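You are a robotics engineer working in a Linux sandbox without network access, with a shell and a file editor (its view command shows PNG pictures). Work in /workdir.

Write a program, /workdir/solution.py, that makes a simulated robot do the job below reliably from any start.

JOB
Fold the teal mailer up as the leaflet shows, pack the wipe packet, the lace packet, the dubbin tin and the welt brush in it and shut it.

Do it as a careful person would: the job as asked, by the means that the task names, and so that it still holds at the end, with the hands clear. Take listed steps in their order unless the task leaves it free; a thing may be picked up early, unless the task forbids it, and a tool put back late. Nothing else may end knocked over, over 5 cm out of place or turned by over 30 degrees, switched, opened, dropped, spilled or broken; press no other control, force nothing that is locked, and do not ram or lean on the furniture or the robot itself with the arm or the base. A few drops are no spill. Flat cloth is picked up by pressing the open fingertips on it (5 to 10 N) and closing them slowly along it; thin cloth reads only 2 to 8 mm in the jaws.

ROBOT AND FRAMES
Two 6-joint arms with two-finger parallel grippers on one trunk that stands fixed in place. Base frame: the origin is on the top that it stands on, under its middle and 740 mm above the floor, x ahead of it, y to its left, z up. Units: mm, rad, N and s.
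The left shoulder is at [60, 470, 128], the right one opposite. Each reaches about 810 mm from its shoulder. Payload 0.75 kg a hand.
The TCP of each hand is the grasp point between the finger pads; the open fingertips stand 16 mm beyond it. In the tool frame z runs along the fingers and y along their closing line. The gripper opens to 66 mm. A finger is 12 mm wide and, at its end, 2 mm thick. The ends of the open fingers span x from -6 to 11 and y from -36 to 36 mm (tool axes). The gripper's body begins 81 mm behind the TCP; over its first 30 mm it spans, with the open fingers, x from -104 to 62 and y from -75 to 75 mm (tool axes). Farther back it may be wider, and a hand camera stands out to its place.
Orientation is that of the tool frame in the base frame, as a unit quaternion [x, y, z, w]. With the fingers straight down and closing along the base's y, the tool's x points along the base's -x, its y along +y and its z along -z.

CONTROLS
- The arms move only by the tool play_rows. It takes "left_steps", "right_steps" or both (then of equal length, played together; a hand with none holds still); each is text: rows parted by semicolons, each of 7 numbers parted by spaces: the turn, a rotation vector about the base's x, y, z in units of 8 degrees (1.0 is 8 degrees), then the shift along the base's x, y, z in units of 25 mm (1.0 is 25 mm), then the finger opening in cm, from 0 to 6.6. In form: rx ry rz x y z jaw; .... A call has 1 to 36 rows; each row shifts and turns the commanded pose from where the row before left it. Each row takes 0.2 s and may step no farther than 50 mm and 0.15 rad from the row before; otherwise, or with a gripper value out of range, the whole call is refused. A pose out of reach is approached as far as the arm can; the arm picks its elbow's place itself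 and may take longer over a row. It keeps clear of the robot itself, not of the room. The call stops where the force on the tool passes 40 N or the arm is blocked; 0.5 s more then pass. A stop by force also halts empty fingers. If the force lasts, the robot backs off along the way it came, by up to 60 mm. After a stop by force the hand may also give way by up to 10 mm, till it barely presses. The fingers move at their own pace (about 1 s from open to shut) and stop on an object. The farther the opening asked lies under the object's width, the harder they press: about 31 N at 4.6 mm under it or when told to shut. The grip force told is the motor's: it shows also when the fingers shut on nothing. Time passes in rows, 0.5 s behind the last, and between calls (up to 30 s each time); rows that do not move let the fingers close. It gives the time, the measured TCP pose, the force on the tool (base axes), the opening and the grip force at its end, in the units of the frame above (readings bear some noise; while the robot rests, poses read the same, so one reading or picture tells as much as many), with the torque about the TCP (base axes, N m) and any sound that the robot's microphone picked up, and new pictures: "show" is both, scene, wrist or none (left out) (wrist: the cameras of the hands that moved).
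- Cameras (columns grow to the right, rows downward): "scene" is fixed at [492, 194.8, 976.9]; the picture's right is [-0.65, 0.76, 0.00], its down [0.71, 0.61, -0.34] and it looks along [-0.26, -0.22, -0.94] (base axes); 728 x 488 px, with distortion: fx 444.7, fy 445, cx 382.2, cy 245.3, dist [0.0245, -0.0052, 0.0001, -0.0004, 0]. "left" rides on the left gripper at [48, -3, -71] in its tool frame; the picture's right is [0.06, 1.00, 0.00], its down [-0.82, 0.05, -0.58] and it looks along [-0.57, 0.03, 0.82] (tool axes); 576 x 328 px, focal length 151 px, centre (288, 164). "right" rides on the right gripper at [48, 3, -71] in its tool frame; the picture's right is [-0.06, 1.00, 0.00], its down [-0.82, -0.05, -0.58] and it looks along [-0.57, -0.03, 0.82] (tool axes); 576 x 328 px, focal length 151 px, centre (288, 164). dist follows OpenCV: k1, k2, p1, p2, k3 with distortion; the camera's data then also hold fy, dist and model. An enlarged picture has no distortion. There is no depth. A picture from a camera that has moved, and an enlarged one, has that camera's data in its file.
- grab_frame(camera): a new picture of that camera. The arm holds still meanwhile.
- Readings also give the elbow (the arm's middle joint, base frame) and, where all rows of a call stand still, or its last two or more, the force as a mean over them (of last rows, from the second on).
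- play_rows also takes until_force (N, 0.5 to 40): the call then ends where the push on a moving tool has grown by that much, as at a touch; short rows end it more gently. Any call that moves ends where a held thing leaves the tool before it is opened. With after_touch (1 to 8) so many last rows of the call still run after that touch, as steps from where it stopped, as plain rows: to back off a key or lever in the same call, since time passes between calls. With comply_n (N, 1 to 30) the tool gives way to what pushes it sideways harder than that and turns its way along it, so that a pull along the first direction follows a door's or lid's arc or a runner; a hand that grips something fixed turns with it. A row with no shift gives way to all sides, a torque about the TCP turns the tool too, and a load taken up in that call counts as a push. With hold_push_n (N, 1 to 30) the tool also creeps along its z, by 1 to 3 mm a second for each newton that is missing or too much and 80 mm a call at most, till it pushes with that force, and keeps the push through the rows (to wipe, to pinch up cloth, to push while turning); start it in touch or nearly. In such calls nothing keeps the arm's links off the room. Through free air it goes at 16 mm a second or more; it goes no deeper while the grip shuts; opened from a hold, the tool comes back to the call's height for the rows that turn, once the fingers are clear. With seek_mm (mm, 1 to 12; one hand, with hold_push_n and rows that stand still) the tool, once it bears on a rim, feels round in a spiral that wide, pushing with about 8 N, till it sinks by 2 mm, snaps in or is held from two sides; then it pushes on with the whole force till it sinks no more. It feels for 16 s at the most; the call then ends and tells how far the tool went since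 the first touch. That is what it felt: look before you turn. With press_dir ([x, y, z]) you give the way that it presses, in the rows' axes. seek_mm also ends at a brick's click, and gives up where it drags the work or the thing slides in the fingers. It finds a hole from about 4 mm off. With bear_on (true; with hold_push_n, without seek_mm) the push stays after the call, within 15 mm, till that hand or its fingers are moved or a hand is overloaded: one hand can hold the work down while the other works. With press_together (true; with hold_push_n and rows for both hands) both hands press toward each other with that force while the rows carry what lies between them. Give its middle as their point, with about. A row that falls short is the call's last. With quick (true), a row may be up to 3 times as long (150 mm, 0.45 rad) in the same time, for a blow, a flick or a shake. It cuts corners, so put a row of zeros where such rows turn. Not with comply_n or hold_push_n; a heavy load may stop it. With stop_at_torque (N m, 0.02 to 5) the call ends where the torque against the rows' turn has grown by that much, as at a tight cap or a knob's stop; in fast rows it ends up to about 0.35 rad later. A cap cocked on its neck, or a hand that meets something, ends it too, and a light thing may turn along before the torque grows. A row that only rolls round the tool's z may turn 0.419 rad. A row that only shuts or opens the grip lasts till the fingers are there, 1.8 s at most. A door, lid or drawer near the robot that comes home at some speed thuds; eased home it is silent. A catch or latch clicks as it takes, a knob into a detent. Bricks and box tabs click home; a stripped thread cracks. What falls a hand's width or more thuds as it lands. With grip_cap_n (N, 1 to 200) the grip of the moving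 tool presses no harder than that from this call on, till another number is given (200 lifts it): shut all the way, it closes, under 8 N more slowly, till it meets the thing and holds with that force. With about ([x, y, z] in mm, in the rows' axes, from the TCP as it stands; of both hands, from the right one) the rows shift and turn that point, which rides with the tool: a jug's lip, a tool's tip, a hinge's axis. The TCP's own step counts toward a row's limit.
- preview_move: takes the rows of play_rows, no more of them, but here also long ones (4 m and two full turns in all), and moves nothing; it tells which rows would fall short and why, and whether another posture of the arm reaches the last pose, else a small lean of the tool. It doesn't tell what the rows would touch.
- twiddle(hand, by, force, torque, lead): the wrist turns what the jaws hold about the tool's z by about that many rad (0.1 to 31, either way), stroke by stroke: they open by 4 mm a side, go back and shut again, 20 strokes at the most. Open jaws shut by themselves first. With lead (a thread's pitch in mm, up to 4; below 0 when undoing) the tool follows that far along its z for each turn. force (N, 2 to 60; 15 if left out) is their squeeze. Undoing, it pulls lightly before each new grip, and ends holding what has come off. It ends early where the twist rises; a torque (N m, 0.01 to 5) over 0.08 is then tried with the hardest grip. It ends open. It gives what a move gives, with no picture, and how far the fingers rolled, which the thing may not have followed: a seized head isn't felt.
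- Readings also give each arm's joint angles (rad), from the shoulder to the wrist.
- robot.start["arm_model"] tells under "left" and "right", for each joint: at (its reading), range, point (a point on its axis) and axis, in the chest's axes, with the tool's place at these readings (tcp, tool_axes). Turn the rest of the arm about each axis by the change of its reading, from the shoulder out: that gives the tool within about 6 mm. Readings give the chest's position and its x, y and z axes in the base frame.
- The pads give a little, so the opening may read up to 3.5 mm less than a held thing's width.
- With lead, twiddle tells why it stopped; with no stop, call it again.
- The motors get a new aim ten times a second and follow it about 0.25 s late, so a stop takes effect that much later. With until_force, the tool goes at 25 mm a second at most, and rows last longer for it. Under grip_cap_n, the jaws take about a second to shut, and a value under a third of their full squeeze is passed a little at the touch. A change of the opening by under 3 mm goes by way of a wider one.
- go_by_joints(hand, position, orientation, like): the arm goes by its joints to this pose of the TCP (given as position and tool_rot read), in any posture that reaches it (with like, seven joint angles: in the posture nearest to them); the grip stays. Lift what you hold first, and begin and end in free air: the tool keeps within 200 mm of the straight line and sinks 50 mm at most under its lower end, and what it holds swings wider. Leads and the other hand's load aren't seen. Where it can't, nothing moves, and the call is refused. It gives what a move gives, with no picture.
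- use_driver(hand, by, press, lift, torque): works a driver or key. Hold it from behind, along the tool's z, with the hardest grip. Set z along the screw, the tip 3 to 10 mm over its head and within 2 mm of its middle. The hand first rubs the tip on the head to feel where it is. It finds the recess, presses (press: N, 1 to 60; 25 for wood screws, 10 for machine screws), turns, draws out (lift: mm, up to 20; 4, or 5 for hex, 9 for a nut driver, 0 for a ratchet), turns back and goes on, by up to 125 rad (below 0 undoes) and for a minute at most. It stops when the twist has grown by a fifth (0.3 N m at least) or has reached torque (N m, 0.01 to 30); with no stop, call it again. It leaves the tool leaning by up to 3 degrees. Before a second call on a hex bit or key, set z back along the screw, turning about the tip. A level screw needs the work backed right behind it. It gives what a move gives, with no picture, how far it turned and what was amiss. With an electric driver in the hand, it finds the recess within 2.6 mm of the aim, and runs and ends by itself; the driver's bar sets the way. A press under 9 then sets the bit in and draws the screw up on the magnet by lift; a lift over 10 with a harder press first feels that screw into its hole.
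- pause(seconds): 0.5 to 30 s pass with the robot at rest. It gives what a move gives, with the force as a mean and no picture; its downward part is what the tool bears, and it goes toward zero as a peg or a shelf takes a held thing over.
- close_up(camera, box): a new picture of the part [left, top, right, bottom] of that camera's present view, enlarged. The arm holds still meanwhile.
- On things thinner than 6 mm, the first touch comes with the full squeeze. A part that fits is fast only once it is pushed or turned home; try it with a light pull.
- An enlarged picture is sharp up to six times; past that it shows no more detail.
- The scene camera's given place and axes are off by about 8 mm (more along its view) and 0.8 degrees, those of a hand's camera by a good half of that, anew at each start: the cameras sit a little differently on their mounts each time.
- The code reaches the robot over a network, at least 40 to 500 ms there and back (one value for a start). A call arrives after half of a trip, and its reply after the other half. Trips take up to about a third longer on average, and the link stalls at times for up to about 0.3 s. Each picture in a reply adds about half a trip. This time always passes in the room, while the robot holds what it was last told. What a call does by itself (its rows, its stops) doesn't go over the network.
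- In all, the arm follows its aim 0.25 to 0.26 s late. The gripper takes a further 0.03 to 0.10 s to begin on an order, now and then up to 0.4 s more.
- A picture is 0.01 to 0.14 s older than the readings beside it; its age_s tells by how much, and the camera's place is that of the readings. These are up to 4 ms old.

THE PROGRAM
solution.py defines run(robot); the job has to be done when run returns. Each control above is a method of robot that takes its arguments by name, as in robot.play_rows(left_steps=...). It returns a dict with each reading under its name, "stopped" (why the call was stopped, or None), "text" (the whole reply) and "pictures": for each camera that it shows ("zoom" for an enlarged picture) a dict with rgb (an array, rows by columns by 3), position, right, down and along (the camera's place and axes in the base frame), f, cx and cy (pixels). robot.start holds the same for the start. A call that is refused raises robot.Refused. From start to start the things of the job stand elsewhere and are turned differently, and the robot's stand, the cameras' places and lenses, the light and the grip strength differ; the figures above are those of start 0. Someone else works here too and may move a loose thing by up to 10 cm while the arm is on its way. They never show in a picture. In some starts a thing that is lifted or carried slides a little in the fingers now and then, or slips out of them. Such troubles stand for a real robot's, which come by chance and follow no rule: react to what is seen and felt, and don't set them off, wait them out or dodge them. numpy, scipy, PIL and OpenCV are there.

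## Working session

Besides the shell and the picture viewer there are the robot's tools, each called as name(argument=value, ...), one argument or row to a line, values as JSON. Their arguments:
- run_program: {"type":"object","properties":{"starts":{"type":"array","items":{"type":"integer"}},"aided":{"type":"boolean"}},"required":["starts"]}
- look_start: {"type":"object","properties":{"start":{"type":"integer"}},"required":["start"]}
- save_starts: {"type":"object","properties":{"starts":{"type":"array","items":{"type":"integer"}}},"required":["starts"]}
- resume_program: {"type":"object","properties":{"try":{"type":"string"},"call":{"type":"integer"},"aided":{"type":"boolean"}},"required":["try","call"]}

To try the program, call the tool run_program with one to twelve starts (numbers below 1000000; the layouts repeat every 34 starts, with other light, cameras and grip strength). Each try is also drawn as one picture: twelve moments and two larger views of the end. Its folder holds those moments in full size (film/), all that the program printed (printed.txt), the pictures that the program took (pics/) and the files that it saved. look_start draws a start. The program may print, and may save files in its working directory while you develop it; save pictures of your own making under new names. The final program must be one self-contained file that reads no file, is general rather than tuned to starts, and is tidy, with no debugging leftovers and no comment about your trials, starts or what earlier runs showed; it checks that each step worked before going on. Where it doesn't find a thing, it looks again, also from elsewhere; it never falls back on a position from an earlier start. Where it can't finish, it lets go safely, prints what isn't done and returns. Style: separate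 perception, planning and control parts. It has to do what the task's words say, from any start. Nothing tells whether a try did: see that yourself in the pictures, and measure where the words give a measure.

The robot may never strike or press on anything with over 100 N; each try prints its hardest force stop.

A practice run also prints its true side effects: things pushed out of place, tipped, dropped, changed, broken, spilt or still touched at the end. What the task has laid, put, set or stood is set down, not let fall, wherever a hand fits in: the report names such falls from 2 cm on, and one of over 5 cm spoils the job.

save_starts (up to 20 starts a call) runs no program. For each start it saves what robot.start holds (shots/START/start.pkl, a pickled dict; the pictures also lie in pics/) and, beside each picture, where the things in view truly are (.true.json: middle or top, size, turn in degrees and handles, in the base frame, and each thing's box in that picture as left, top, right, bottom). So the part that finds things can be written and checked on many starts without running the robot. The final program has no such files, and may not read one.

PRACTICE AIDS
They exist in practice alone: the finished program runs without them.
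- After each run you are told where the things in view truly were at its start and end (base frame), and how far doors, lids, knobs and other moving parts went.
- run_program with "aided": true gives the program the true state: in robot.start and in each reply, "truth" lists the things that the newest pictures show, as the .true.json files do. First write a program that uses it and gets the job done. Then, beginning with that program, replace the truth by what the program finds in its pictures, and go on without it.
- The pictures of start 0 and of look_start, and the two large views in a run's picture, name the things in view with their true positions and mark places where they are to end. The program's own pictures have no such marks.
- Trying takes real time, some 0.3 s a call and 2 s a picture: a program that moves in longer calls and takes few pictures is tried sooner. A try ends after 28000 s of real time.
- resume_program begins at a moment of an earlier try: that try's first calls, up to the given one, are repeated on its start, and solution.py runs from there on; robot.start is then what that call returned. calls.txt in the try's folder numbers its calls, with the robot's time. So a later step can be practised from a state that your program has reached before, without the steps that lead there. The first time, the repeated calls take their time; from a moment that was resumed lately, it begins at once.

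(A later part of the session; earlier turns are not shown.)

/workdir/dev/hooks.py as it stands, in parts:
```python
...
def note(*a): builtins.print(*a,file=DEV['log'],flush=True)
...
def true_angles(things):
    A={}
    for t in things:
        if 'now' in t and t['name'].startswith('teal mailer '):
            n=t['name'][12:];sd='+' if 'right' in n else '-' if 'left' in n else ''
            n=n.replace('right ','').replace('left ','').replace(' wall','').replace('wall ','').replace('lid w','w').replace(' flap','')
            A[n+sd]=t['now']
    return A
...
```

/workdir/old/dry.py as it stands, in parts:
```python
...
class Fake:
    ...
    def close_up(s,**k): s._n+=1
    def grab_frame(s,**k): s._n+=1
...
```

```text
truly, at the start (base frame, mm): teal mailer middle [214.0, -49.0, 2.0], turned 68.0 degrees; wipe packet middle [59.0, 326.0, 9.0], turned 19.0 degrees; teal mailer inside top [210.0, -48.0, 3.0], turned 68.0 degrees; lace packet middle [202.0, 250.0, 9.0], turned 145.0 degrees; dubbin tin middle [236.0, -498.0, 9.0], turned -13.0 degrees; welt brush middle [239.0, -286.0, 10.0], turned -176.0 degrees; teal mailer right front ear middle [342.0, 29.0, 2.0], turned to -0.0 degrees (shut 90.0, open 0.0); teal mailer right outer wall middle [263.0, 70.0, 2.0], turned to -0.0 degrees (shut 90.0, open 0.0); teal mailer right wall top middle [276.0, 101.0, 2.0], turned to 0.0 degrees (shut 90.0, open 0.0); teal mailer front wall middle [297.0, -83.0, 2.0], turned to 0.0 degrees (shut 90.0, open 0.0); teal mailer right inner wall middle [289.0, 132.0, 2.0], turned to 0.0 degrees (shut 90.0, open 0.0); teal mailer right back ear middle [179.0, 96.0, 2.0], turned to 0.0 degrees (shut 90.0, open 0.0); teal mailer left front ear middle [250.0, -195.0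, 2.0], turned to -0.0 degrees (shut 90.0, open 0.0); teal mailer back wall middle [131.0, -15.0, 2.0], turned to -0.0 degrees (shut 90.0, open 0.0); teal mailer left wall top middle [152.0, -200.0, 2.0], turned to 0.0 degrees (shut 90.0, open 0.0); teal mailer left inner wall middle [139.0, -231.0, 2.0], turned to 0.0 degrees (shut 90.0, open 0.0)
truly, at the end (base frame, mm): teal mailer middle [178.0, 8.0, 2.0], turned 86.0 degrees; teal mailer inside top [174.0, 8.0, 3.0], turned 86.0 degrees; lace packet middle [178.0, 40.0, 12.0], turned 177.0 degrees; teal mailer right wall top middle [184.0, 103.0, 63.0], turned to 88.8 degrees (shut 90.0, open 0.0); teal mailer left wall top middle [172.0, -87.0, 63.0], turned to 88.4 degrees (shut 90.0, open 0.0); teal mailer right outer wall middle [185.0, 106.0, 32.0], turned to 89.5 degrees (shut 90.0, open 0.0); teal mailer right lid wing middle [178.0, 96.0, 41.0], turned to 88.9 degrees (shut 90.0, open 0.0); teal mailer right front ear middle [219.0, 101.0, 32.0], turned to 89.5 degrees (shut 90.0, open 0.0); teal mailer left outer wall middle [172.0, -90.0, 32.0], turned to 89.5 degrees (shut 90.0, open 0.0); teal mailer right inner wall middle [184.0, 99.0, 33.0], turned to 90.5 degrees (shut 90.0, open 0.0); teal mailer right back ear middle [149.0, 105.0, 33.0], turned to 89.5 degrees (shut 90.0, open 0.0); teal mailer left lid wing middle [166.0, -79.0, 41.0], turned to 88.9 degrees (shut 90.0, open 0.0); teal mailer left inner wall middle [172.0, -83.0, 33.0], turned to 90.9 degrees (shut 90.0, open 0.0); teal mailer left back ear middle [136.0, -85.0, 33.0], turned to 89.5 degrees (shut 90.0, open 0.0); teal mailer lid middle [171.0, 9.0, 64.0], turned to 94.4 degrees (shut 90.0, open 0.0); teal mailer tuck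 flap middle [231.0, 5.0, 38.0], turned to 83.8 degrees (shut 90.0, open 0.0)
truly, parts that move: teal mailer right front ear turns from 90 (shut) to 0 (open) degrees: -0 at the start, -78 to 133.6 on the way, 89.5 at the end; teal mailer right outer wall turns from 90 (shut) to 0 (open) degrees: -0 at the start, -0.1 to 90.3 on the way, 89.5 at the end; teal mailer right wall top turns from 90 (shut) to 0 (open) degrees: 0 at the start, 0 to 97.9 on the way, 88.8 at the end; teal mailer front wall turns from 90 (shut) to 0 (open) degrees: 0 at the start, 0 to 161.7 on the way, 86.5 at the end; teal mailer right inner wall turns from 90 (shut) to 0 (open) degrees: 0 at the start, 0 to 104 on the way, 90.5 at the end; teal mailer right back ear turns from 90 (shut) to 0 (open) degrees: 0 at the start, 0 to 89.9 on the way, 89.5 at the end; teal mailer left front ear turns from 90 (shut) to 0 (open) degrees: -0 at the start, -78.8 to 140.6 on the way, 89.5 at the end; teal mailer back wall turns from 90 (shut) to 0 (open) degrees: -0 at the start, -0.4 to 87.9 on the way, 84.2 at the end
The mailer is folded, packed and shut.

start 2049: the program ran to its end; ended at 495 s after 376 calls; force stops 0; side effects: none; picture: runs/081_start2049/film.png
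truly, at the start (base frame, mm): teal mailer middle [285.0, 4.0, 2.0], turned 115.0 degrees; wipe packet middle [121.0, 281.0, 9.0], turned 31.0 degrees; teal mailer inside top [281.0, 2.0, 3.0], turned 115.0 degrees; lace packet middle [339.0, 236.0, 9.0], turned -153.0 degrees; dubbin tin middle [327.0, -329.0, 9.0], turned 90.0 degrees; welt brush middle [144.0, -274.0, 10.0], turned -58.0 degrees; teal mailer right front ear middle [313.0, 151.0, 2.0], turned to -0.0 degrees (shut 90.0, open 0.0); teal mailer front wall middle [365.0, 42.0, 2.0], turned to 0.0 degrees (shut 90.0, open 0.0); teal mailer left outer wall middle [339.0, -113.0, 2.0], turned to -0.0 degrees (shut 90.0, open 0.0); teal mailer left wall top middle [354.0, -144.0, 2.0], turned to 0.0 degrees (shut 90.0, open 0.0); teal mailer left inner wall middle [368.0, -174.0, 2.0], turned to 0.0 degrees (shut 90.0, open 0.0); teal mailer right outer wall middle [230.0, 120.0, 2.0], turned to -0.0 degrees (shut 90.0, open 0.0); teal mailer left back ear middle [256.0, -143.0, 2.0], turned to 0.0 degrees (shut 90.0, open 0.0); teal mailer right wall top middle [215.0, 151.0, 2.0], turned to 0.0 degrees (shut 90.0, open 0.0); teal mailer left front ear middle [416.0, -68.0, 2.0], turned to -0.0 degrees (shut 90.0, open 0.0); teal mailer right inner wall middle [201.0, 181.0, 2.0], turned to 0.0 degrees (shut 90.0, open 0.0)
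truly, at the end (base frame, mm): teal mailer middle [342.0, 9.0, 41.0], turned 98.0 degrees; wipe packet middle [121.0, 281.0, 9.0], turned 31.0 degrees; teal mailer inside top [338.0, 8.0, 39.0], turned 98.0 degrees; lace packet middle [291.0, 325.0, 9.0], turned -179.0 degrees; dubbin tin middle [327.0, -329.0, 9.0], turned 90.0 degrees; welt brush middle [144.0, -274.0, 10.0], turned -58.0 degrees; teal mailer left inner wall middle [369.0, -185.0, 42.0], turned to 0.1 degrees (shut 90.0, open 0.0); teal mailer right wall top middle [289.0, 139.0, 78.0], turned to 53.9 degrees (shut 90.0, open 0.0); teal mailer left wall top middle [365.0, -152.0, 41.0], turned to 0.4 degrees (shut 90.0, open 0.0); teal mailer right front ear middle [335.0, 105.0, 92.0], turned to 88.2 degrees (shut 90.0, open 0.0); teal mailer right inner wall middle [283.0, 110.0, 90.0], turned to 51.2 degrees (shut 90.0, open 0.0); teal mailer left front ear middle [362.0, -84.0, 92.0], turned to 90.0 degrees (shut 90.0, open 0.0); teal mailer right outer wall middle [309.0, 123.0, 58.0], turned to 50.3 degrees (shut 90.0, open 0.0); teal mailer left outer wall middle [360.0, -119.0, 41.0], turned to 0.2 degrees (shut 90.0, open 0.0); teal mailer left back ear middle [283.0, -96.0, 28.0], turned to 88.4 degrees (shut 90.0, open 0.0); teal mailer right back ear middle [255.0, 92.0, 28.0], turned to 89.3 degrees (shut 90.0, open 0.0)
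truly, parts that move: teal mailer right front ear turns from 90 (shut) to 0 (open) degrees: -0 at the start, -77.1 to 141.5 on the way, 88.2 at the end; teal mailer front wall turns from 90 (shut) to 0 (open) degrees: 0 at the start, 0 to 161 on the way, 78.7 at the end; teal mailer left outer wall turns from 90 (shut) to 0 (open) degrees: -0 at the start, -0 to 1.9 on the way, 0.2 at the end; teal mailer left wall top turns from 90 (shut) to 0 (open) degrees: 0 at the start, 0 to 0.5 on the way, 0.4 at the end; teal mailer left inner wall turns from 90 (shut) to 0 (open) degrees: 0 at the start, 0 to 0.2 on the way, 0.1 at the end; teal mailer right outer wall turns from 90 (shut) to 0 (open) degrees: -0 at the start, -0 to 90 on the way, 50.3 at the end; teal mailer left back ear turns from 90 (shut) to 0 (open) degrees: 0 at the start, 0 to 91.9 on the way, 88.4 at the end; teal mailer right wall top turns from 90 (shut) to 0 (open) degrees: 0 at the start, 0 to 97.6 on the way, 53.9 at the end
raise the back wall and roll the left side in: the inner wall did not come down
raise the back wall and roll the left side in: the mailer does not look as expected
raise the back wall and roll the left side in: the mailer does not look as expected
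raise the back wall and roll the left side in: the mailer does not look as expected
raise the back wall and roll the left side in: the mailer does not look as expected
Not done: raise the back wall and roll the left side in; crease the right side; roll the right side in; pack the wipe packet; pack the lace packet; pack the dubbin tin; pack the welt brush; fold the tuck flap; fold the wings in; shut the lid

start 2050: the program ran to its end; ended at 817 s after 593 calls; force stops 0; side effects: none; picture: runs/081_start2050/film.png
truly, at the start (base frame, mm): teal mailer middle [252.0, 74.0, 2.0], turned 118.0 degrees; wipe packet middle [199.0, 359.0, 9.0], turned -167.0 degrees; teal mailer inside top [249.0, 72.0, 3.0], turned 118.0 degrees; lace packet middle [312.0, 311.0, 9.0], turned 114.0 degrees; dubbin tin middle [325.0, -313.0, 9.0], turned -153.0 degrees; welt brush middle [164.0, -341.0, 10.0], turned 177.0 degrees; teal mailer left inner wall middle [345.0, -99.0, 2.0], turned to 0.0 degrees (shut 90.0, open 0.0); teal mailer left wall top middle [329.0, -70.0, 2.0], turned to 0.0 degrees (shut 90.0, open 0.0); teal mailer left outer wall middle [313.0, -40.0, 2.0], turned to -0.0 degrees (shut 90.0, open 0.0); teal mailer left back ear middle [232.0, -75.0, 2.0], turned to 0.0 degrees (shut 90.0, open 0.0); teal mailer front wall middle [331.0, 116.0, 2.0], turned to 0.0 degrees (shut 90.0, open 0.0); teal mailer left front ear middle [387.0, 9.0, 2.0], turned to -0.0 degrees (shut 90.0, open 0.0); teal mailer right front ear middle [272.0, 222.0, 2.0], turned to -0.0 degrees (shut 90.0, open 0.0); teal mailer right outer wall middle [191.0, 187.0, 2.0], turned to -0.0 degrees (shut 90.0, open 0.0); teal mailer left lid wing middle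 [147.0, -107.0, 2.0], turned to 0.0 degrees (shut 90.0, open 0.0); teal mailer right wall top middle [175.0, 217.0, 2.0], turned to 0.0 degrees (shut 90.0, open 0.0)
truly, at the end (base frame, mm): teal mailer middle [171.0, 6.0, 2.0], turned 84.0 degrees; wipe packet middle [163.0, -23.0, 12.0], turned 174.0 degrees; teal mailer inside top [167.0, 7.0, 3.0], turned 84.0 degrees; lace packet middle [173.0, 38.0, 12.0], turned 175.0 degrees; teal mailer right wall top middle [181.0, 101.0, 63.0], turned to 88.1 degrees (shut 90.0, open 0.0); teal mailer left wall top middle [162.0, -88.0, 63.0], turned to 87.9 degrees (shut 90.0, open 0.0); teal mailer right outer wall middle [181.0, 104.0, 32.0], turned to 89.5 degrees (shut 90.0, open 0.0); teal mailer right front ear middle [216.0, 98.0, 33.0], turned to 89.5 degrees (shut 90.0, open 0.0); teal mailer right back ear middle [145.0, 105.0, 33.0], turned to 89.5 degrees (shut 90.0, open 0.0); teal mailer right inner wall middle [180.0, 97.0, 33.0], turned to 91.2 degrees (shut 90.0, open 0.0); teal mailer left front ear middle [197.0, -92.0, 33.0], turned to 89.5 degrees (shut 90.0, open 0.0); teal mailer left outer wall middle [161.0, -92.0, 32.0], turned to 89.5 degrees (shut 90.0, open 0.0); teal mailer left lid wing middle [156.0, -80.0, 41.0], turned to 88.9 degrees (shut 90.0, open 0.0); teal mailer left inner wall middle [162.0, -85.0, 33.0], turned to 91.4 degrees (shut 90.0, open 0.0); teal mailer left back ear middle [126.0, -85.0, 33.0], turned to 89.5 degrees (shut 90.0, open 0.0); teal mailer lid middle [164.0, 7.0, 64.0], turned to 94.4 degrees (shut 90.0, open 0.0)
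truly, parts that move: teal mailer left inner wall turns from 90 (shut) to 0 (open) degrees: 0 at the start, 0 to 111 on the way, 91.4 at the end; teal mailer left wall top turns from 90 (shut) to 0 (open) degrees: 0 at the start, 0 to 88.2 on the way, 87.9 at the end; teal mailer left outer wall turns from 90 (shut) to 0 (open) degrees: -0 at the start, -0 to 90 on the way, 89.5 at the end; teal mailer left back ear turns from 90 (shut) to 0 (open) degrees: 0 at the start, 0 to 91.9 on the way, 89.5 at the end; teal mailer front wall turns from 90 (shut) to 0 (open) degrees: 0 at the start, 0 to 161.1 on the way, 84.3 at the end; teal mailer left front ear turns from 90 (shut) to 0 (open) degrees: -0 at the start, -77.3 to 130.8 on the way, 89.5 at the end; teal mailer right front ear turns from 90 (shut) to 0 (open) degrees: -0 at the start, -77.3 to 131.6 on the way, 89.5 at the end; teal mailer right outer wall turns from 90 (shut) to 0 (open) degrees: -0 at the start, -0 to 90.1 on the way, 89.5 at the end
The mailer is folded, packed and shut.

start 2051: the program ran to its end; ended at 1013 s after 615 calls; force stops 0; side effects: none; picture: runs/081_start2051/film.png
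truly, at the start (base frame, mm): teal mailer middle [226.0, -10.0, 2.0], turned 98.0 degrees; wipe packet middle [164.0, 296.0, 9.0], turned 151.0 degrees; teal mailer inside top [222.0, -10.0, 3.0], turned 98.0 degrees; lace packet middle [350.0, 288.0, 9.0], turned 75.0 degrees; dubbin tin middle [258.0, -305.0, 9.0], turned -168.0 degrees; welt brush middle [63.0, -318.0, 10.0], turned 14.0 degrees; teal mailer right front ear middle [297.0, 122.0, 2.0], turned to -0.0 degrees (shut 90.0, open 0.0); teal mailer left front ear middle [330.0, -118.0, 2.0], turned to -0.0 degrees (shut 90.0, open 0.0); teal mailer front wall middle [314.0, 3.0, 2.0], turned to 0.0 degrees (shut 90.0, open 0.0); teal mailer left wall top middle [248.0, -171.0, 2.0], turned to 0.0 degrees (shut 90.0, open 0.0); teal mailer left inner wall middle [253.0, -204.0, 2.0], turned to 0.0 degrees (shut 90.0, open 0.0); teal mailer right outer wall middle [208.0, 118.0, 2.0], turned to -0.0 degrees (shut 90.0, open 0.0); teal mailer left outer wall middle [244.0, -137.0, 2.0], turned to -0.0 degrees (shut 90.0, open 0.0); teal mailer right wall top middle [204.0, 152.0, 2.0], turned to 0.0 degrees (shut 90.0, open 0.0); teal mailer right inner wall middle [199.0, 185.0, 2.0], turned to 0.0 degrees (shut 90.0, open 0.0); teal mailer right back ear middle [122.0, 98.0, 2.0], turned to 0.0 degrees (shut 90.0, open 0.0)
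truly, at the end (base frame, mm): teal mailer middle [178.0, 4.0, 2.0], turned 83.0 degrees; wipe packet middle [175.0, -26.0, 12.0], turned 173.0 degrees; teal mailer inside top [174.0, 4.0, 3.0], turned 83.0 degrees; lace packet middle [173.0, 36.0, 12.0], turned -7.0 degrees; teal mailer right wall top middle [189.0, 99.0, 63.0], turned to 88.7 degrees (shut 90.0, open 0.0); teal mailer left wall top middle [167.0, -91.0, 63.0], turned to 88.2 degrees (shut 90.0, open 0.0); teal mailer right outer wall middle [189.0, 102.0, 32.0], turned to 89.5 degrees (shut 90.0, open 0.0); teal mailer left front ear middle [202.0, -95.0, 33.0], turned to 89.5 degrees (shut 90.0, open 0.0); teal mailer right back ear middle [153.0, 103.0, 33.0], turned to 89.5 degrees (shut 90.0, open 0.0); teal mailer right inner wall middle [188.0, 95.0, 33.0], turned to 90.6 degrees (shut 90.0, open 0.0); teal mailer right front ear middle [223.0, 94.0, 33.0], turned to 89.5 degrees (shut 90.0, open 0.0); teal mailer left outer wall middle [166.0, -94.0, 32.0], turned to 89.5 degrees (shut 90.0, open 0.0); teal mailer left lid wing middle [161.0, -82.0, 40.0], turned to 88.9 degrees (shut 90.0, open 0.0); teal mailer left inner wall middle [167.0, -87.0, 33.0], turned to 91.1 degrees (shut 90.0, open 0.0); teal mailer left back ear middle [131.0, -87.0, 33.0], turned to 89.5 degrees (shut 90.0, open 0.0); teal mailer lid middle [170.0, 5.0, 62.0], turned to 95.7 degrees (shut 90.0, open 0.0)
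truly, parts that move: teal mailer right front ear turns from 90 (shut) to 0 (open) degrees: -0 at the start, -76.6 to 142.2 on the way, 89.5 at the end; teal mailer left front ear turns from 90 (shut) to 0 (open) degrees: -0 at the start, -76.6 to 137.2 on the way, 89.5 at the end; teal mailer front wall turns from 90 (shut) to 0 (open) degrees: 0 at the start, 0 to 160.9 on the way, 85.4 at the end; teal mailer left wall top turns from 90 (shut) to 0 (open) degrees: 0 at the start, 0 to 88.6 on the way, 88.2 at the end; teal mailer left inner wall turns from 90 (shut) to 0 (open) degrees: 0 at the start, 0 to 111.2 on the way, 91.1 at the end; teal mailer right outer wall turns from 90 (shut) to 0 (open) degrees: -0 at the start, -0 to 90 on the way, 89.5 at the end; teal mailer left outer wall turns from 90 (shut) to 0 (open) degrees: -0 at the start, -0 to 90 on the way, 89.5 at the end; teal mailer right wall top turns from 90 (shut) to 0 (open) degrees: 0 at the start, 0 to 97 on the way, 88.7 at the end
The mailer is folded, packed and shut.
```

```bash
cd /workdir; tail -75 runs/081_start2049/calls.txt | head -50 | awk '{printf "%s %s %s; ", $1,$2,$4}'; echo; ls runs/081_start2049/film; ls runs/081_start2049/pics | grep png | tail -42 | tr '\n' ' '
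```

```text
302 407.1 play_rows; 303 414.6 play_rows; 304 415.8 play_rows; 305 417.6 play_rows; 306 419.2 play_rows; 307 421.2 play_rows; 308 422.6 play_rows; 309 424.3 play_rows; 310 425.5 play_rows; 311 427.3 play_rows; 312 428.7 play_rows; 313 430.4 play_rows; 314 431.8 play_rows; 315 433.8 play_rows; 316 435.0 play_rows; 317 436.8 play_rows; 318 438.1 play_rows; 319 439.9 play_rows; 320 441.9 play_rows; 321 443.3 play_rows; 322 444.2 play_rows; 323 445.8 play_rows; 324 447.8 play_rows; 325 449.2 play_rows; 326 450.2 play_rows; 327 451.9 play_rows; 328 452.0 close_up; 329 452.1 close_up; 330 452.2 close_up; 331 452.8 grab_frame; 332 455.1 play_rows; 333 456.5 play_rows; 334 457.4 play_rows; 335 459.2 play_rows; 336 460.6 play_rows; 337 461.6 play_rows; 338 461.6 close_up; 339 461.8 close_up; 340 461.9 close_up; 341 462.4 grab_frame; 342 463.5 close_up; 343 463.6 close_up; 344 463.7 close_up; 345 466.1 play_rows; 346 467.5 play_rows; 347 468.5 play_rows; 348 470.3 play_rows; 349 471.6 play_rows; 350 472.6 play_rows; 351 472.7 close_up; 
00_0s.png
01_21s.png
02_43s.png
03_63s.png
04_91s.png
05_123s.png
06_184s.png
07_233s.png
08_292s.png
09_366s.png
10_462s.png
11_495s.png
288_zoom.png 289_zoom.png 290_zoom.png 291_zoom.png 292_zoom.png 309_zoom.png 310_zoom.png 311_zoom.png 313_zoom.png 314_zoom.png 315_zoom.png 327_zoom.png 328_zoom.png 329_zoom.png 331_zoom.png 332_zoom.png 333_zoom.png 367_zoom.png 368_zoom.png 369_zoom.png 370_scene.png 377_zoom.png 378_zoom.png 379_zoom.png 380_scene.png 381_zoom.png 382_zoom.png 383_zoom.png 390_zoom.png 391_zoom.png 392_zoom.png 393_scene.png 394_zoom.png 395_zoom.png 396_zoom.png 403_zoom.png 404_zoom.png 405_zoom.png 406_scene.png 407_zoom.png 408_zoom.png 409_zoom.png 
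```

View /workdir/runs/081_start2049/film.png

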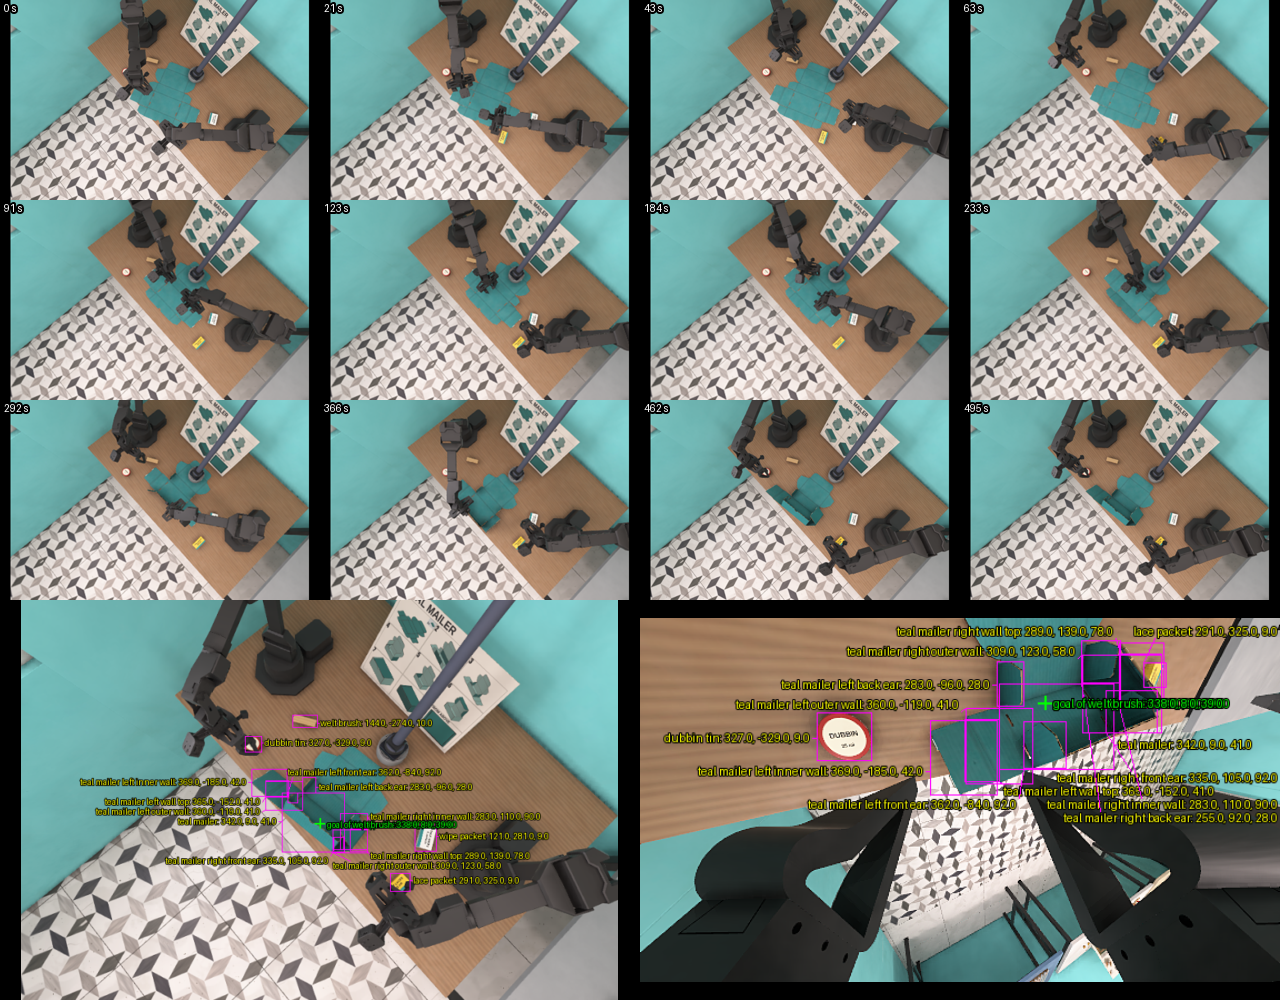

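```bash
cd /workdir; for d in runs/07[15789]_* ; do s=${d##*start}; r=$(basename $d | cut -c1-3); echo -n "$r/$s:"; for st in 9 11; do echo -n " $(tools/sl $r $s $st squeeze_side 999 | wc -l | awk '{print $1/2}')/$(tools/sl $r $s $st seat_tabs 999 | wc -l| awk '{print $1/2}')"; done; echo -n "; "; done; echo; for d in runs/081_*; do echo -n "$(basename $d) "; wc -l < $d/calls.txt | tr '\n' ' '; done
cat > dev/e.py <<'EOF'
@dev
def run(robot):
    for cam in ('scene','left','right'):
        r=robot.grab_frame(camera=cam)
    for b in ([200,100,400,260],): robot.close_up(camera='left',box=[140,60,440,260]);robot.close_up(camera='right',box=[140,30,500,260])
    note({k:round(v,1) for k,v in true_angles(DEV['truth'].values()).items()},DEV['truth']['teal mailer'])
    for k in ('left','right'): note(k,[robot.start[k+n] for n in ('_position','_tool_rot','_ft_force','_gripper_width','_grasp_force')])
EOF
./mk
```

```text
071/1: 1/1 1/1; 071/10: 1/1 1/1; 071/12: 3/1 1/1; 071/14: 1/1 1/1; 071/15: 1/1 1/1; 071/17: 3/1 3/2; 071/3: 2/1 1/1; 071/4: 8/1 2/1; 071/5: 1/1 1/1; 071/6: 4/1 1/1; 071/7: 1/1 2/1; 071/9: 2/1 2/2; 075/222: 4/1 1/1; 075/223: 1/1 1/1; 075/224: 2/1 1/1; 075/225: 3/1 2/1; 075/226: 4/2 2/2; 075/228: 3/1 2/1; 075/230: 1/1 1/1; 075/231: 2/1 1/1; 075/232: 1/1 1/1; 075/233: 1/1 1/1; 075/236: 3/1 3/1; 075/237: 3/3 1/1; 077/1045: 3/1 1/1; 077/300: 7/1 2/1; 077/301: 1/1 1/1; 077/302: 1/1 1/1; 077/303: 6/1 1/1; 077/304: 1/1 1/1; 077/305: 3/2 2/2; 077/310: 7/1 2/1; 077/314: 1/1 1/1; 078/300: 6/1 2/1; 078/301: 1/1 1/1; 078/302: 1/1 1/1; 078/303: 5/1 1/1; 078/304: 3/1 1/1; 078/305: 2/1 3/3; 079/300: 4/1 2/1; 079/301: 3/3 0/0; 079/302: 1/1 1/1; 079/307: 1/1 1/1; 
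081_start2040 649 081_start2041 658 081_start2042 649 081_start2043 647 081_start2044 598 081_start2045 624 081_start2046 636 081_start2047 705 081_start2048 672 081_start2049 376 081_start2050 593 081_start2051 615 
```

resume_program(
  try="081_start2049",
  call=319,
  aided=true,
)

```text
start 2049: the program ran to its end; ended at 440 s after 5 calls; force stops 0; side effects: kit mailer left back ear is still touched; kit mailer right side is still touched; kit mailer right inner is still touched; picture: runs/082_start2049/film.png
truly, at the start (base frame, mm): teal mailer middle [285.0, 4.0, 2.0], turned 115.0 degrees; wipe packet middle [121.0, 281.0, 9.0], turned 31.0 degrees; teal mailer inside top [281.0, 2.0, 3.0], turned 115.0 degrees; lace packet middle [339.0, 236.0, 9.0], turned -153.0 degrees; dubbin tin middle [327.0, -329.0, 9.0], turned 90.0 degrees; welt brush middle [144.0, -274.0, 10.0], turned -58.0 degrees; teal mailer right front ear middle [313.0, 151.0, 2.0], turned to -0.0 degrees (shut 90.0, open 0.0); teal mailer front wall middle [365.0, 42.0, 2.0], turned to 0.0 degrees (shut 90.0, open 0.0); teal mailer left outer wall middle [339.0, -113.0, 2.0], turned to -0.0 degrees (shut 90.0, open 0.0); teal mailer left wall top middle [354.0, -144.0, 2.0], turned to 0.0 degrees (shut 90.0, open 0.0); teal mailer left inner wall middle [368.0, -174.0, 2.0], turned to 0.0 degrees (shut 90.0, open 0.0); teal mailer right outer wall middle [230.0, 120.0, 2.0], turned to -0.0 degrees (shut 90.0, open 0.0); teal mailer left back ear middle [256.0, -143.0, 2.0], turned to 0.0 degrees (shut 90.0, open 0.0); teal mailer right wall top middle [215.0, 151.0, 2.0], turned to 0.0 degrees (shut 90.0, open 0.0); teal mailer left front ear middle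 [416.0, -68.0, 2.0], turned to -0.0 degrees (shut 90.0, open 0.0); teal mailer right inner wall middle [201.0, 181.0, 2.0], turned to 0.0 degrees (shut 90.0, open 0.0)
truly, at the end (base frame, mm): teal mailer middle [340.0, 5.0, 2.0], turned 91.0 degrees; wipe packet middle [121.0, 281.0, 9.0], turned 31.0 degrees; teal mailer inside top [336.0, 5.0, 3.0], turned 91.0 degrees; lace packet middle [291.0, 325.0, 9.0], turned -179.0 degrees; dubbin tin middle [327.0, -329.0, 9.0], turned 90.0 degrees; welt brush middle [144.0, -274.0, 10.0], turned -58.0 degrees; teal mailer right inner wall middle [337.0, 92.0, 35.0], turned to 96.0 degrees (shut 90.0, open 0.0); teal mailer right outer wall middle [337.0, 103.0, 32.0], turned to 90.2 degrees (shut 90.0, open 0.0); teal mailer right wall top middle [337.0, 100.0, 63.0], turned to 74.2 degrees (shut 90.0, open 0.0); teal mailer left back ear middle [309.0, -91.0, 31.0], turned to 88.0 degrees (shut 90.0, open 0.0); teal mailer right back ear middle [304.0, 99.0, 31.0], turned to 89.7 degrees (shut 90.0, open 0.0); teal mailer right front ear middle [373.0, 101.0, 33.0], turned to 89.7 degrees (shut 90.0, open 0.0); teal mailer left front ear middle [377.0, -89.0, 33.0], turned to 90.0 degrees (shut 90.0, open 0.0); teal mailer left outer wall middle [343.0, -124.0, 2.0], turned to 0.2 degrees (shut 90.0, open 0.0); teal mailer left wall top middle [344.0, -158.0, 2.0], turned to 0.4 degrees (shut 90.0, open 0.0); teal mailer left lid wing middle [284.0, -106.0, 121.0], turned to 1.1 degrees (shut 90.0, open 0.0)
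truly, parts that move: teal mailer right front ear turns from 90 (shut) to 0 (open) degrees: -0 at the start, -77.1 to 141.5 on the way, 89.7 at the end; teal mailer front wall turns from 90 (shut) to 0 (open) degrees: 0 at the start, 0 to 161 on the way, 84.4 at the end; teal mailer left outer wall turns from 90 (shut) to 0 (open) degrees: -0 at the start, -0 to 1.9 on the way, 0.2 at the end; teal mailer left wall top turns from 90 (shut) to 0 (open) degrees: 0 at the start, 0 to 0.5 on the way, 0.4 at the end; teal mailer left inner wall turns from 90 (shut) to 0 (open) degrees: 0 at the start, 0 to 0.2 on the way, 0.2 at the end; teal mailer right outer wall turns from 90 (shut) to 0 (open) degrees: -0 at the start, -0 to 90.2 on the way, 90.2 at the end; teal mailer left back ear turns from 90 (shut) to 0 (open) degrees: 0 at the start, 0 to 91.9 on the way, 88 at the end; teal mailer right wall top turns from 90 (shut) to 0 (open) degrees: 0 at the start, 0 to 97.6 on the way, 74.2 at the end
```

```bash
cd /workdir; cut -c1-420 runs/082_start2049/log.txt; ls runs/082_start2049/pics; tools/sl 071 4 9 "roll_side|squeeze|seat|LOOK" | tail -23 | cut -c1-130; tools/sl 077 310 9 "roll_side|squeeze|seat|LOOK" | tail -21 | cut -c1-130
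```

```text
{'inner+': 95.9, 'outer+': 90.1, 'top+': 74.4, 'back ear-': 88.0, 'back ear+': 89.7, 'front ear+': 89.7, 'front ear-': 90.0, 'outer-': 0.2, 'top-': 0.4, 'wing-': 1.1, 'wing+': 0.3} {'name': 'teal mailer', 'centre': [340.0, 5.0, 2.0], 'size': [196.0, 118.0, 3.0], 'yaw': 91.0, 'tilt': 0, 'foot_top_z': [0.0, 3.0]}
left [[340.3, 105.2, 44.3], [-0.006, 0.993, -0.002, -0.118], [-0.6, 0.9, 2.4], 14.9, 23.9]
right [[328.5, -88.1, 50.7], [0.055, 0.96, 0.014, -0.274], [-1.5, -0.5, 8.5], 1.9, 24.5]
END t=440 real=4 cpu=1
360_scene.json
360_scene.png
361_left.json
361_left.png
362_right.json
362_right.png
363_zoom.json
363_zoom.png
364_zoom.json
364_zoom.png
 roll_side:1734 #310 l(-0 181 52) e(-0 -0 -0) F(-3 1 1) w66 back=87
 roll_side:1735 #311 l(-1 87 25) e(-1 -4 3) F(4 -5 3) w21 | (341 1 2) 2  bear-=89 inner+=69 outer+=89 top+=93
 squeeze_side:1716 #312 l(-5 88 24) e(-5 -7 4) F(-2 1 3) w23 | (339 3 2) 3  bear-=87 inner+=65 top+=97
 squeeze_side:1717 #313 l(-5 88 24) e(-5 -7 4) F(-3 2 4) w21 inner+=68 top+=94
 squeeze_side:1716 #314 l(-6 88 24) e(-6 -7 4) F(-1 1 0) w22 | (339 3 2) 4 
 squeeze_side:1717 #315 l(-5 89 24) e(-5 -6 4) F(-1 3 2) w20 | (339 2 2) 4  inner+=73 top+=90
 squeeze_side:1716 #316 l(-5 88 24) e(-5 -7 4) F(-0 -0 1) w25 | (339 3 2) 4  inner+=69 top+=92
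 squeeze_side:1717 #317 l(-4 89 24) e(-4 -6 4) F(-2 3 2) w19 | (340 2 2) 4  inner+=79 top+=86
 squeeze_side:1716 #318 l(-5 88 24) e(-5 -7 4) F(-1 -0 1) w24 inner+=73 top+=89
 squeeze_side:1717 #319 l(-5 89 24) e(-5 -6 4) F(-1 1 2) w19 inner+=82 top+=84
 squeeze_side:1716 #320 l(-5 88 24) e(-5 -7 4) F(-1 1 -0) w22 | (339 2 2) 4  inner+=79
 squeeze_side:1717 #321 l(-5 89 24) e(-5 -6 4) F(-0 1 2) w17 | (340 2 2) 4  inner+=87 top+=81
 squeeze_side:1716 #322 l(-6 88 24) e(-6 -7 4) F(-2 -1 0) w23 | (339 2 2) 4  inner+=82
 squeeze_side:1717 #323 l(-4 89 25) e(-4 -6 5) F(1 0 3) w16 | (340 1 2) 4  inner+=91 top+=77
 squeeze_side:1716 #324 l(-5 88 25) e(-5 -7 5) F(-0 -0 0) w23 inner+=85 top+=79
 squeeze_side:1717 #325 l(-3 89 25) e(-3 -6 5) F(0 3 3) w14 | (341 1 2) 4  bear+=90 inner+=100 top+=72
 squeeze_side:1716 #326 l(-2 90 25) e(-2 -5 5) F(-2 2 0) w22 | (342 -1 2) 3  inner+=109 top+=70
 squeeze_side:1717 #327 l(-2 91 25) e(-2 -4 5) F(0 1 1) w8
 seat_tabs:1724 #328 l(-2 91 23) e(-2 -4 3) F(0 -3 29) w8 inner+=100 top+=81
 seat_tabs:1728 #329 l(-3 92 24) e(-3 -3 4) F(-1 2 -2) w8 | (342 0 2) 3 
 roll_side:1741 #330 l(-4 91 25) e(-4 -4 5) F(-1 1 -0) w26
 roll_side:1742 #331 l(-4 93 86) e(-4 -2 -4) F(1 0 -3) w26
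 LOOK28 #338 (344 0 2) err(1.2 -3.6 0.3) agree 0.91 back=84/87 outer+=90/90 top+=81/81 inner+=99/98
 roll_side:1746 #289 l(1 181 53) e(1 -0 1) F(0 0 -4) w66 back=88
 roll_side:1747 #290 l(3 88 28) e(3 -3 7) F(3 -2 5) w21 | (344 4 2) 1  inner+=62 outer+=89 top+=98
 squeeze_side:1728 #291 l(1 89 27) e(1 -6 7) F(-1 -1 4) w23 | (343 5 2) 2 
 squeeze_side:1729 #292 l(1 89 27) e(1 -6 7) F(-3 2 3) w21 inner+=66 top+=95
 squeeze_side:1728 #293 l(1 88 27) e(1 -7 7) F(-0 1 0) w22 inner+=65
 squeeze_side:1729 #294 l(2 89 27) e(2 -6 7) F(1 -0 2) w19 | (344 5 2) 1  inner+=73 top+=90
 squeeze_side:1728 #295 l(1 88 27) e(1 -7 7) F(1 -1 1) w22 | (343 5 2) 2  inner+=70 top+=92
 squeeze_side:1729 #296 l(2 89 27) e(2 -6 7) F(2 -0 3) w18 | (344 4 2) 2  inner+=78 top+=87
 squeeze_side:1728 #297 l(1 89 27) e(1 -6 7) F(1 -1 -0) w22 inner+=74
 squeeze_side:1729 #298 l(3 89 27) e(3 -6 7) F(0 1 2) w18 | (344 4 2) 1  inner+=82 top+=84
 squeeze_side:1728 #299 l(1 89 27) e(1 -6 7) F(-0 0 2) w22 | (344 4 2) 2  inner+=77
 squeeze_side:1729 #300 l(2 89 27) e(2 -6 7) F(1 1 3) w17 | (345 4 2) 1  inner+=87 top+=81
 squeeze_side:1728 #301 l(0 89 27) e(0 -6 7) F(-1 2 -0) w22 | (344 4 2) 2  inner+=80 top+=82
 squeeze_side:1729 #302 l(2 89 27) e(2 -6 7) F(1 1 3) w16 | (345 4 2) 1  inner+=92 top+=77
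 squeeze_side:1728 #303 l(5 91 27) e(5 -4 7) F(-0 0 -0) w22 | (346 2 2) 1  inner+=100 top+=80
 squeeze_side:1729 #304 l(5 92 27) e(5 -3 7) F(-2 2 -1) w8
 seat_tabs:1736 #305 l(4 92 27) e(4 -3 7) F(2 -3 32) w8
 seat_tabs:1740 #306 l(2 92 27) e(2 -3 7) F(-2 1 -2) w8 | (345 2 2) 1  top+=81
 roll_side:1752 #307 l(2 92 30) e(2 -3 10) F(-3 3 0) w26 inner+=98
 roll_side:1753 #308 l(1 95 90) e(1 -0 -0) F(0 0 -2) w26
 LOOK26 #315 (349 1 0) err(1.9 -2.3 -0.7) agree 0.92 back=84/88 outer+=90/90 top+=81/82 inner+=99/98
```

```bash
cd /workdir; tools/sl 075 237 9 "roll_side|squeeze|seat|HEARD" | tail -17 | cut -c1-120; tools/sl 078 305 11 "roll_side|squeeze|seat|HEARD" | tail -17 | cut -c1-120;  tools/sl 075 226 9 "roll_side|squeeze|seat|HEARD" | tail -11 | cut -c1-120; tools/sl 071 17 11 "roll_side|squeeze|seat|HEARD" | tail -11 | cut -c1-120
```

```text
 roll_side:1740 #304 l(-0 181 53) e(-0 -0 1) F(-3 0 0) w66 | (342 5 2) 4  back=89 bear-=83
 roll_side:1741 #305 l(0 88 24) e(0 -3 3) F(4 -6 1) w21 | (342 3 2) 4  inner+=70 outer+=89 top+=93
 squeeze_side:1722 #306 l(-5 90 24) e(-5 -5 4) F(-3 -0 1) w22 | (340 5 2) 6  bear-=81 inner+=66 top+=96
 squeeze_side:1723 #307 l(-0 94 24) e(-0 -1 4) F(-3 3 4) w8 | (342 3 2) 4  bear-=83 inner+=111 top+=69
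 seat_tabs:1730 #308 l(-0 94 23) e(-0 -1 3) F(1 -2 29) w8 inner+=109 top+=71
 seat_tabs:1734 #317 l(-1 94 23) e(-1 -1 3) F(-2 2 -3) w8 | (342 3 2) 5  inner+=100 top+=80
 squeeze_side:1722 #318 l(-1 94 25) e(-1 -1 5) F(-2 2 -2) w22 | (341 3 2) 5 
 squeeze_side:1723 #319 l(-0 93 25) e(-0 -2 5) F(0 1 0) w8 | (342 3 2) 5 
 seat_tabs:1730 #320 l(0 93 25) e(0 -2 5) F(-0 -1 33) w8 | (342 2 2) 5 
 seat_tabs:1734 #329 l(-0 93 26) e(-0 -2 6) F(-2 2 0) w8 | (342 3 2) 5  inner+=98 top+=82
 squeeze_side:1722 #330 l(-1 92 27) e(-1 -3 7) F(1 -1 0) w22 | (341 3 2) 5 
 squeeze_side:1723 #331 l(-1 93 27) e(-1 -2 7) F(-1 3 0) w8 | (342 2 2) 5 
 seat_tabs:1730 #332 l(-0 93 26) e(-0 -2 6) F(-0 -1 35) w8
 seat_tabs:1734 #341 l(-1 93 27) e(-1 -2 7) F(-1 2 -0) w8 | (342 3 2) 5  inner+=95 top+=85
 roll_side:1854 #382 r(0 -182 52) e(0 -0 0) F(2 2 -3) w66 | (223 -3 2) -1 
 roll_side:1855 #385 r(-1 -89 28) e(-1 2 6) F(0 -2 -0) w19 bear-=90 inner-=81 outer-=90 top-=84
 squeeze_side:1836 #386 r(-2 -90 23) e(-2 5 3) F(-1 0 2) w22
 squeeze_side:1837 #387 r(-1 -92 23) e(-1 3 3) F(-0 -3 6) w8 | (224 -2 2) -1  inner-=111 top-=69
 seat_tabs:1844 #388 r(-1 -92 23) e(-1 3 3) F(1 3 29) w8
 seat_tabs:1848 #397 r(-1 -92 26) e(-1 3 6) F(-2 -4 -3) w8 | (224 -1 3) -1 1 inner-=109 top-=71
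 squeeze_side:1836 #398 r(-1 -92 26) e(-1 3 6) F(0 1 0) w22 | (224 -1 2) -1 1 inner+=99 top+=82
 squeeze_side:1837 #399 r(-1 -92 26) e(-1 3 6) F(-1 -1 -0) w8
 seat_tabs:1844 #400 r(-1 -92 24) e(-1 3 4) F(1 1 33) w8 | (224 -1 2) -1 
 seat_tabs:1848 #409 r(-1 -92 25) e(-1 3 5) F(-2 -5 -2) w8 | (224 -1 2) -2  inner-=105 top-=75
 squeeze_side:1836 #410 r(-0 -92 25) e(-0 3 5) F(0 1 0) w22
 squeeze_side:1837 #411 r(-1 -92 25) e(-1 3 5) F(-1 -2 1) w8
 seat_tabs:1844 #412 r(-1 -92 24) e(-1 3 4) F(1 0 29) w8
 seat_tabs:1848 #421 r(-1 -92 25) e(-1 3 5) F(1 -1 -3) w8 inner-=102 top-=78
 roll_side:1860 #422 r(-3 -90 27) e(-3 5 7) F(-0 -3 -1) w26
 roll_side:1861 #423 r(-4 -92 91) e(-4 3 1) F(-0 1 -2) w26
 squeeze_side:1722 #330 l(-1 90 23) e(-1 -5 3) F(-1 0 2) w22 | (341 -1 2) 3  bear-=86 inner+=78
 squeeze_side:1723 #331 l(1 93 23) e(1 -2 3) F(-3 2 3) w8 | (343 -3 2) 2  bear-=87 inner+=108 top+=72
 seat_tabs:1730 #332 l(1 93 23) e(1 -2 3) F(3 -5 29) w8
 seat_tabs:1734 #341 l(1 94 24) e(1 -1 4) F(-0 2 -3) w8 | (343 -3 2) 3 1 inner+=102 top+=79
 squeeze_side:1722 #342 l(0 93 25) e(0 -2 5) F(-1 1 -1) w22 | (343 -3 2) 3 
 squeeze_side:1723 #343 l(1 93 25) e(1 -2 5) F(-0 2 -0) w8 | (343 -3 2) 2 
  HEARD click, click
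 seat_tabs:1730 #344 l(1 93 24) e(1 -2 4) F(-0 -1 30) w8 | (343 -3 2) 3  inner+=100 top+=80
 seat_tabs:1734 #345 l(1 93 25) e(1 -2 5) F(-0 -0 0) w8
 roll_side:1747 #346 l(1 93 25) e(1 -2 5) F(0 -1 -1) w26
 roll_side:1748 #347 l(-0 95 88) e(-0 0 -2) F(1 -1 -2) w26
 squeeze_side:1716 #437 r(2 -91 24) e(2 4 4) F(1 1 0) w22 inner-=90 top-=77
 squeeze_side:1717 #438 r(3 -93 24) e(3 2 4) F(-1 -2 5) w8 | (230 2 2) 0  inner-=111 top-=69
 seat_tabs:1724 #439 r(3 -93 23) e(3 2 3) F(0 4 30) w8
 seat_tabs:1728 #448 r(2 -93 24) e(2 2 4) F(0 1 -3) w8 inner-=106 top-=74
 squeeze_side:1716 #449 r(2 -93 25) e(2 2 5) F(-1 0 -0) w22
 squeeze_side:1717 #450 r(2 -93 25) e(2 2 5) F(-1 -0 0) w8
 seat_tabs:1724 #451 r(2 -93 24) e(2 2 4) F(1 3 33) w8
  HEARD click, click
 seat_tabs:1728 #456 r(2 -93 24) e(2 2 4) F(-0 0 1) w8 inner-=100 top-=80
 roll_side:1741 #457 r(1 -93 25) e(1 2 5) F(0 -0 -2) w26
 roll_side:1742 #458 r(1 -97 89) e(1 -2 -1) F(-0 1 -2) w26
```

```bash
cd /workdir; for d in runs/07[015789]_* ; do echo -n "$(basename $d|sed 's/_start/\//'):"; awk '/^STEP /{s=$2} /HEARD/{n=gsub(/click/,"");if(n)printf " %s*%d",s,n}' $d/log.txt; echo -n "; "; done | tr ';' '\n' | grep -v ": 9\*2 11\*2$" ; tools/sl 078 305 11 | tail -2; tools/sl 078 305 17 | grep -E "top|HEARD" | cut -c1-20,100-; grep -h DONE runs/078_start305/log.txt runs/075_start237/log.txt
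```

```text
 075/237: 11*2
 078/305: 9*2 17*2
 079/301:
 
 roll_side:1861 #423 r(-4 -92 91) e(-4 3 1) F(-0 1 -2) w26
 LOOK33 #430 (223 -0 -2) err(0.5 -0.3 -0.1) agree 0.80 back=84/84 outer-=91/90 top-=81/77 inner-=99/102
 fold_wings:2049 #8340 | (169 -2 2) -1  top+=80
  HEARD click, click
 fold_wings:2054 #84 w2 | (168 -2 4) -1 2 inner+=91 inner-=91 top+=88 top-=88 wing+=45 wing-=43
 LOOK52 #848 (166 -3 top-=81/88 inner-=99/91 wing-=87/88
DONE #886 back=84 bear+=90 bear-=90 front=85 fear+=90 fear-=90 inner+=91 inner-=92 lid=96 outer+=90 outer-=90 top+=88 top-=88 tuck=83 wing+=89 wing-=89
DONE #651 back=84 bear+=90 bear-=90 front=86 fear+=90 fear-=90 inner+=90 inner-=91 lid=96 outer+=90 outer-=90 top+=89 top-=89 tuck=83 wing+=89 wing-=89
```

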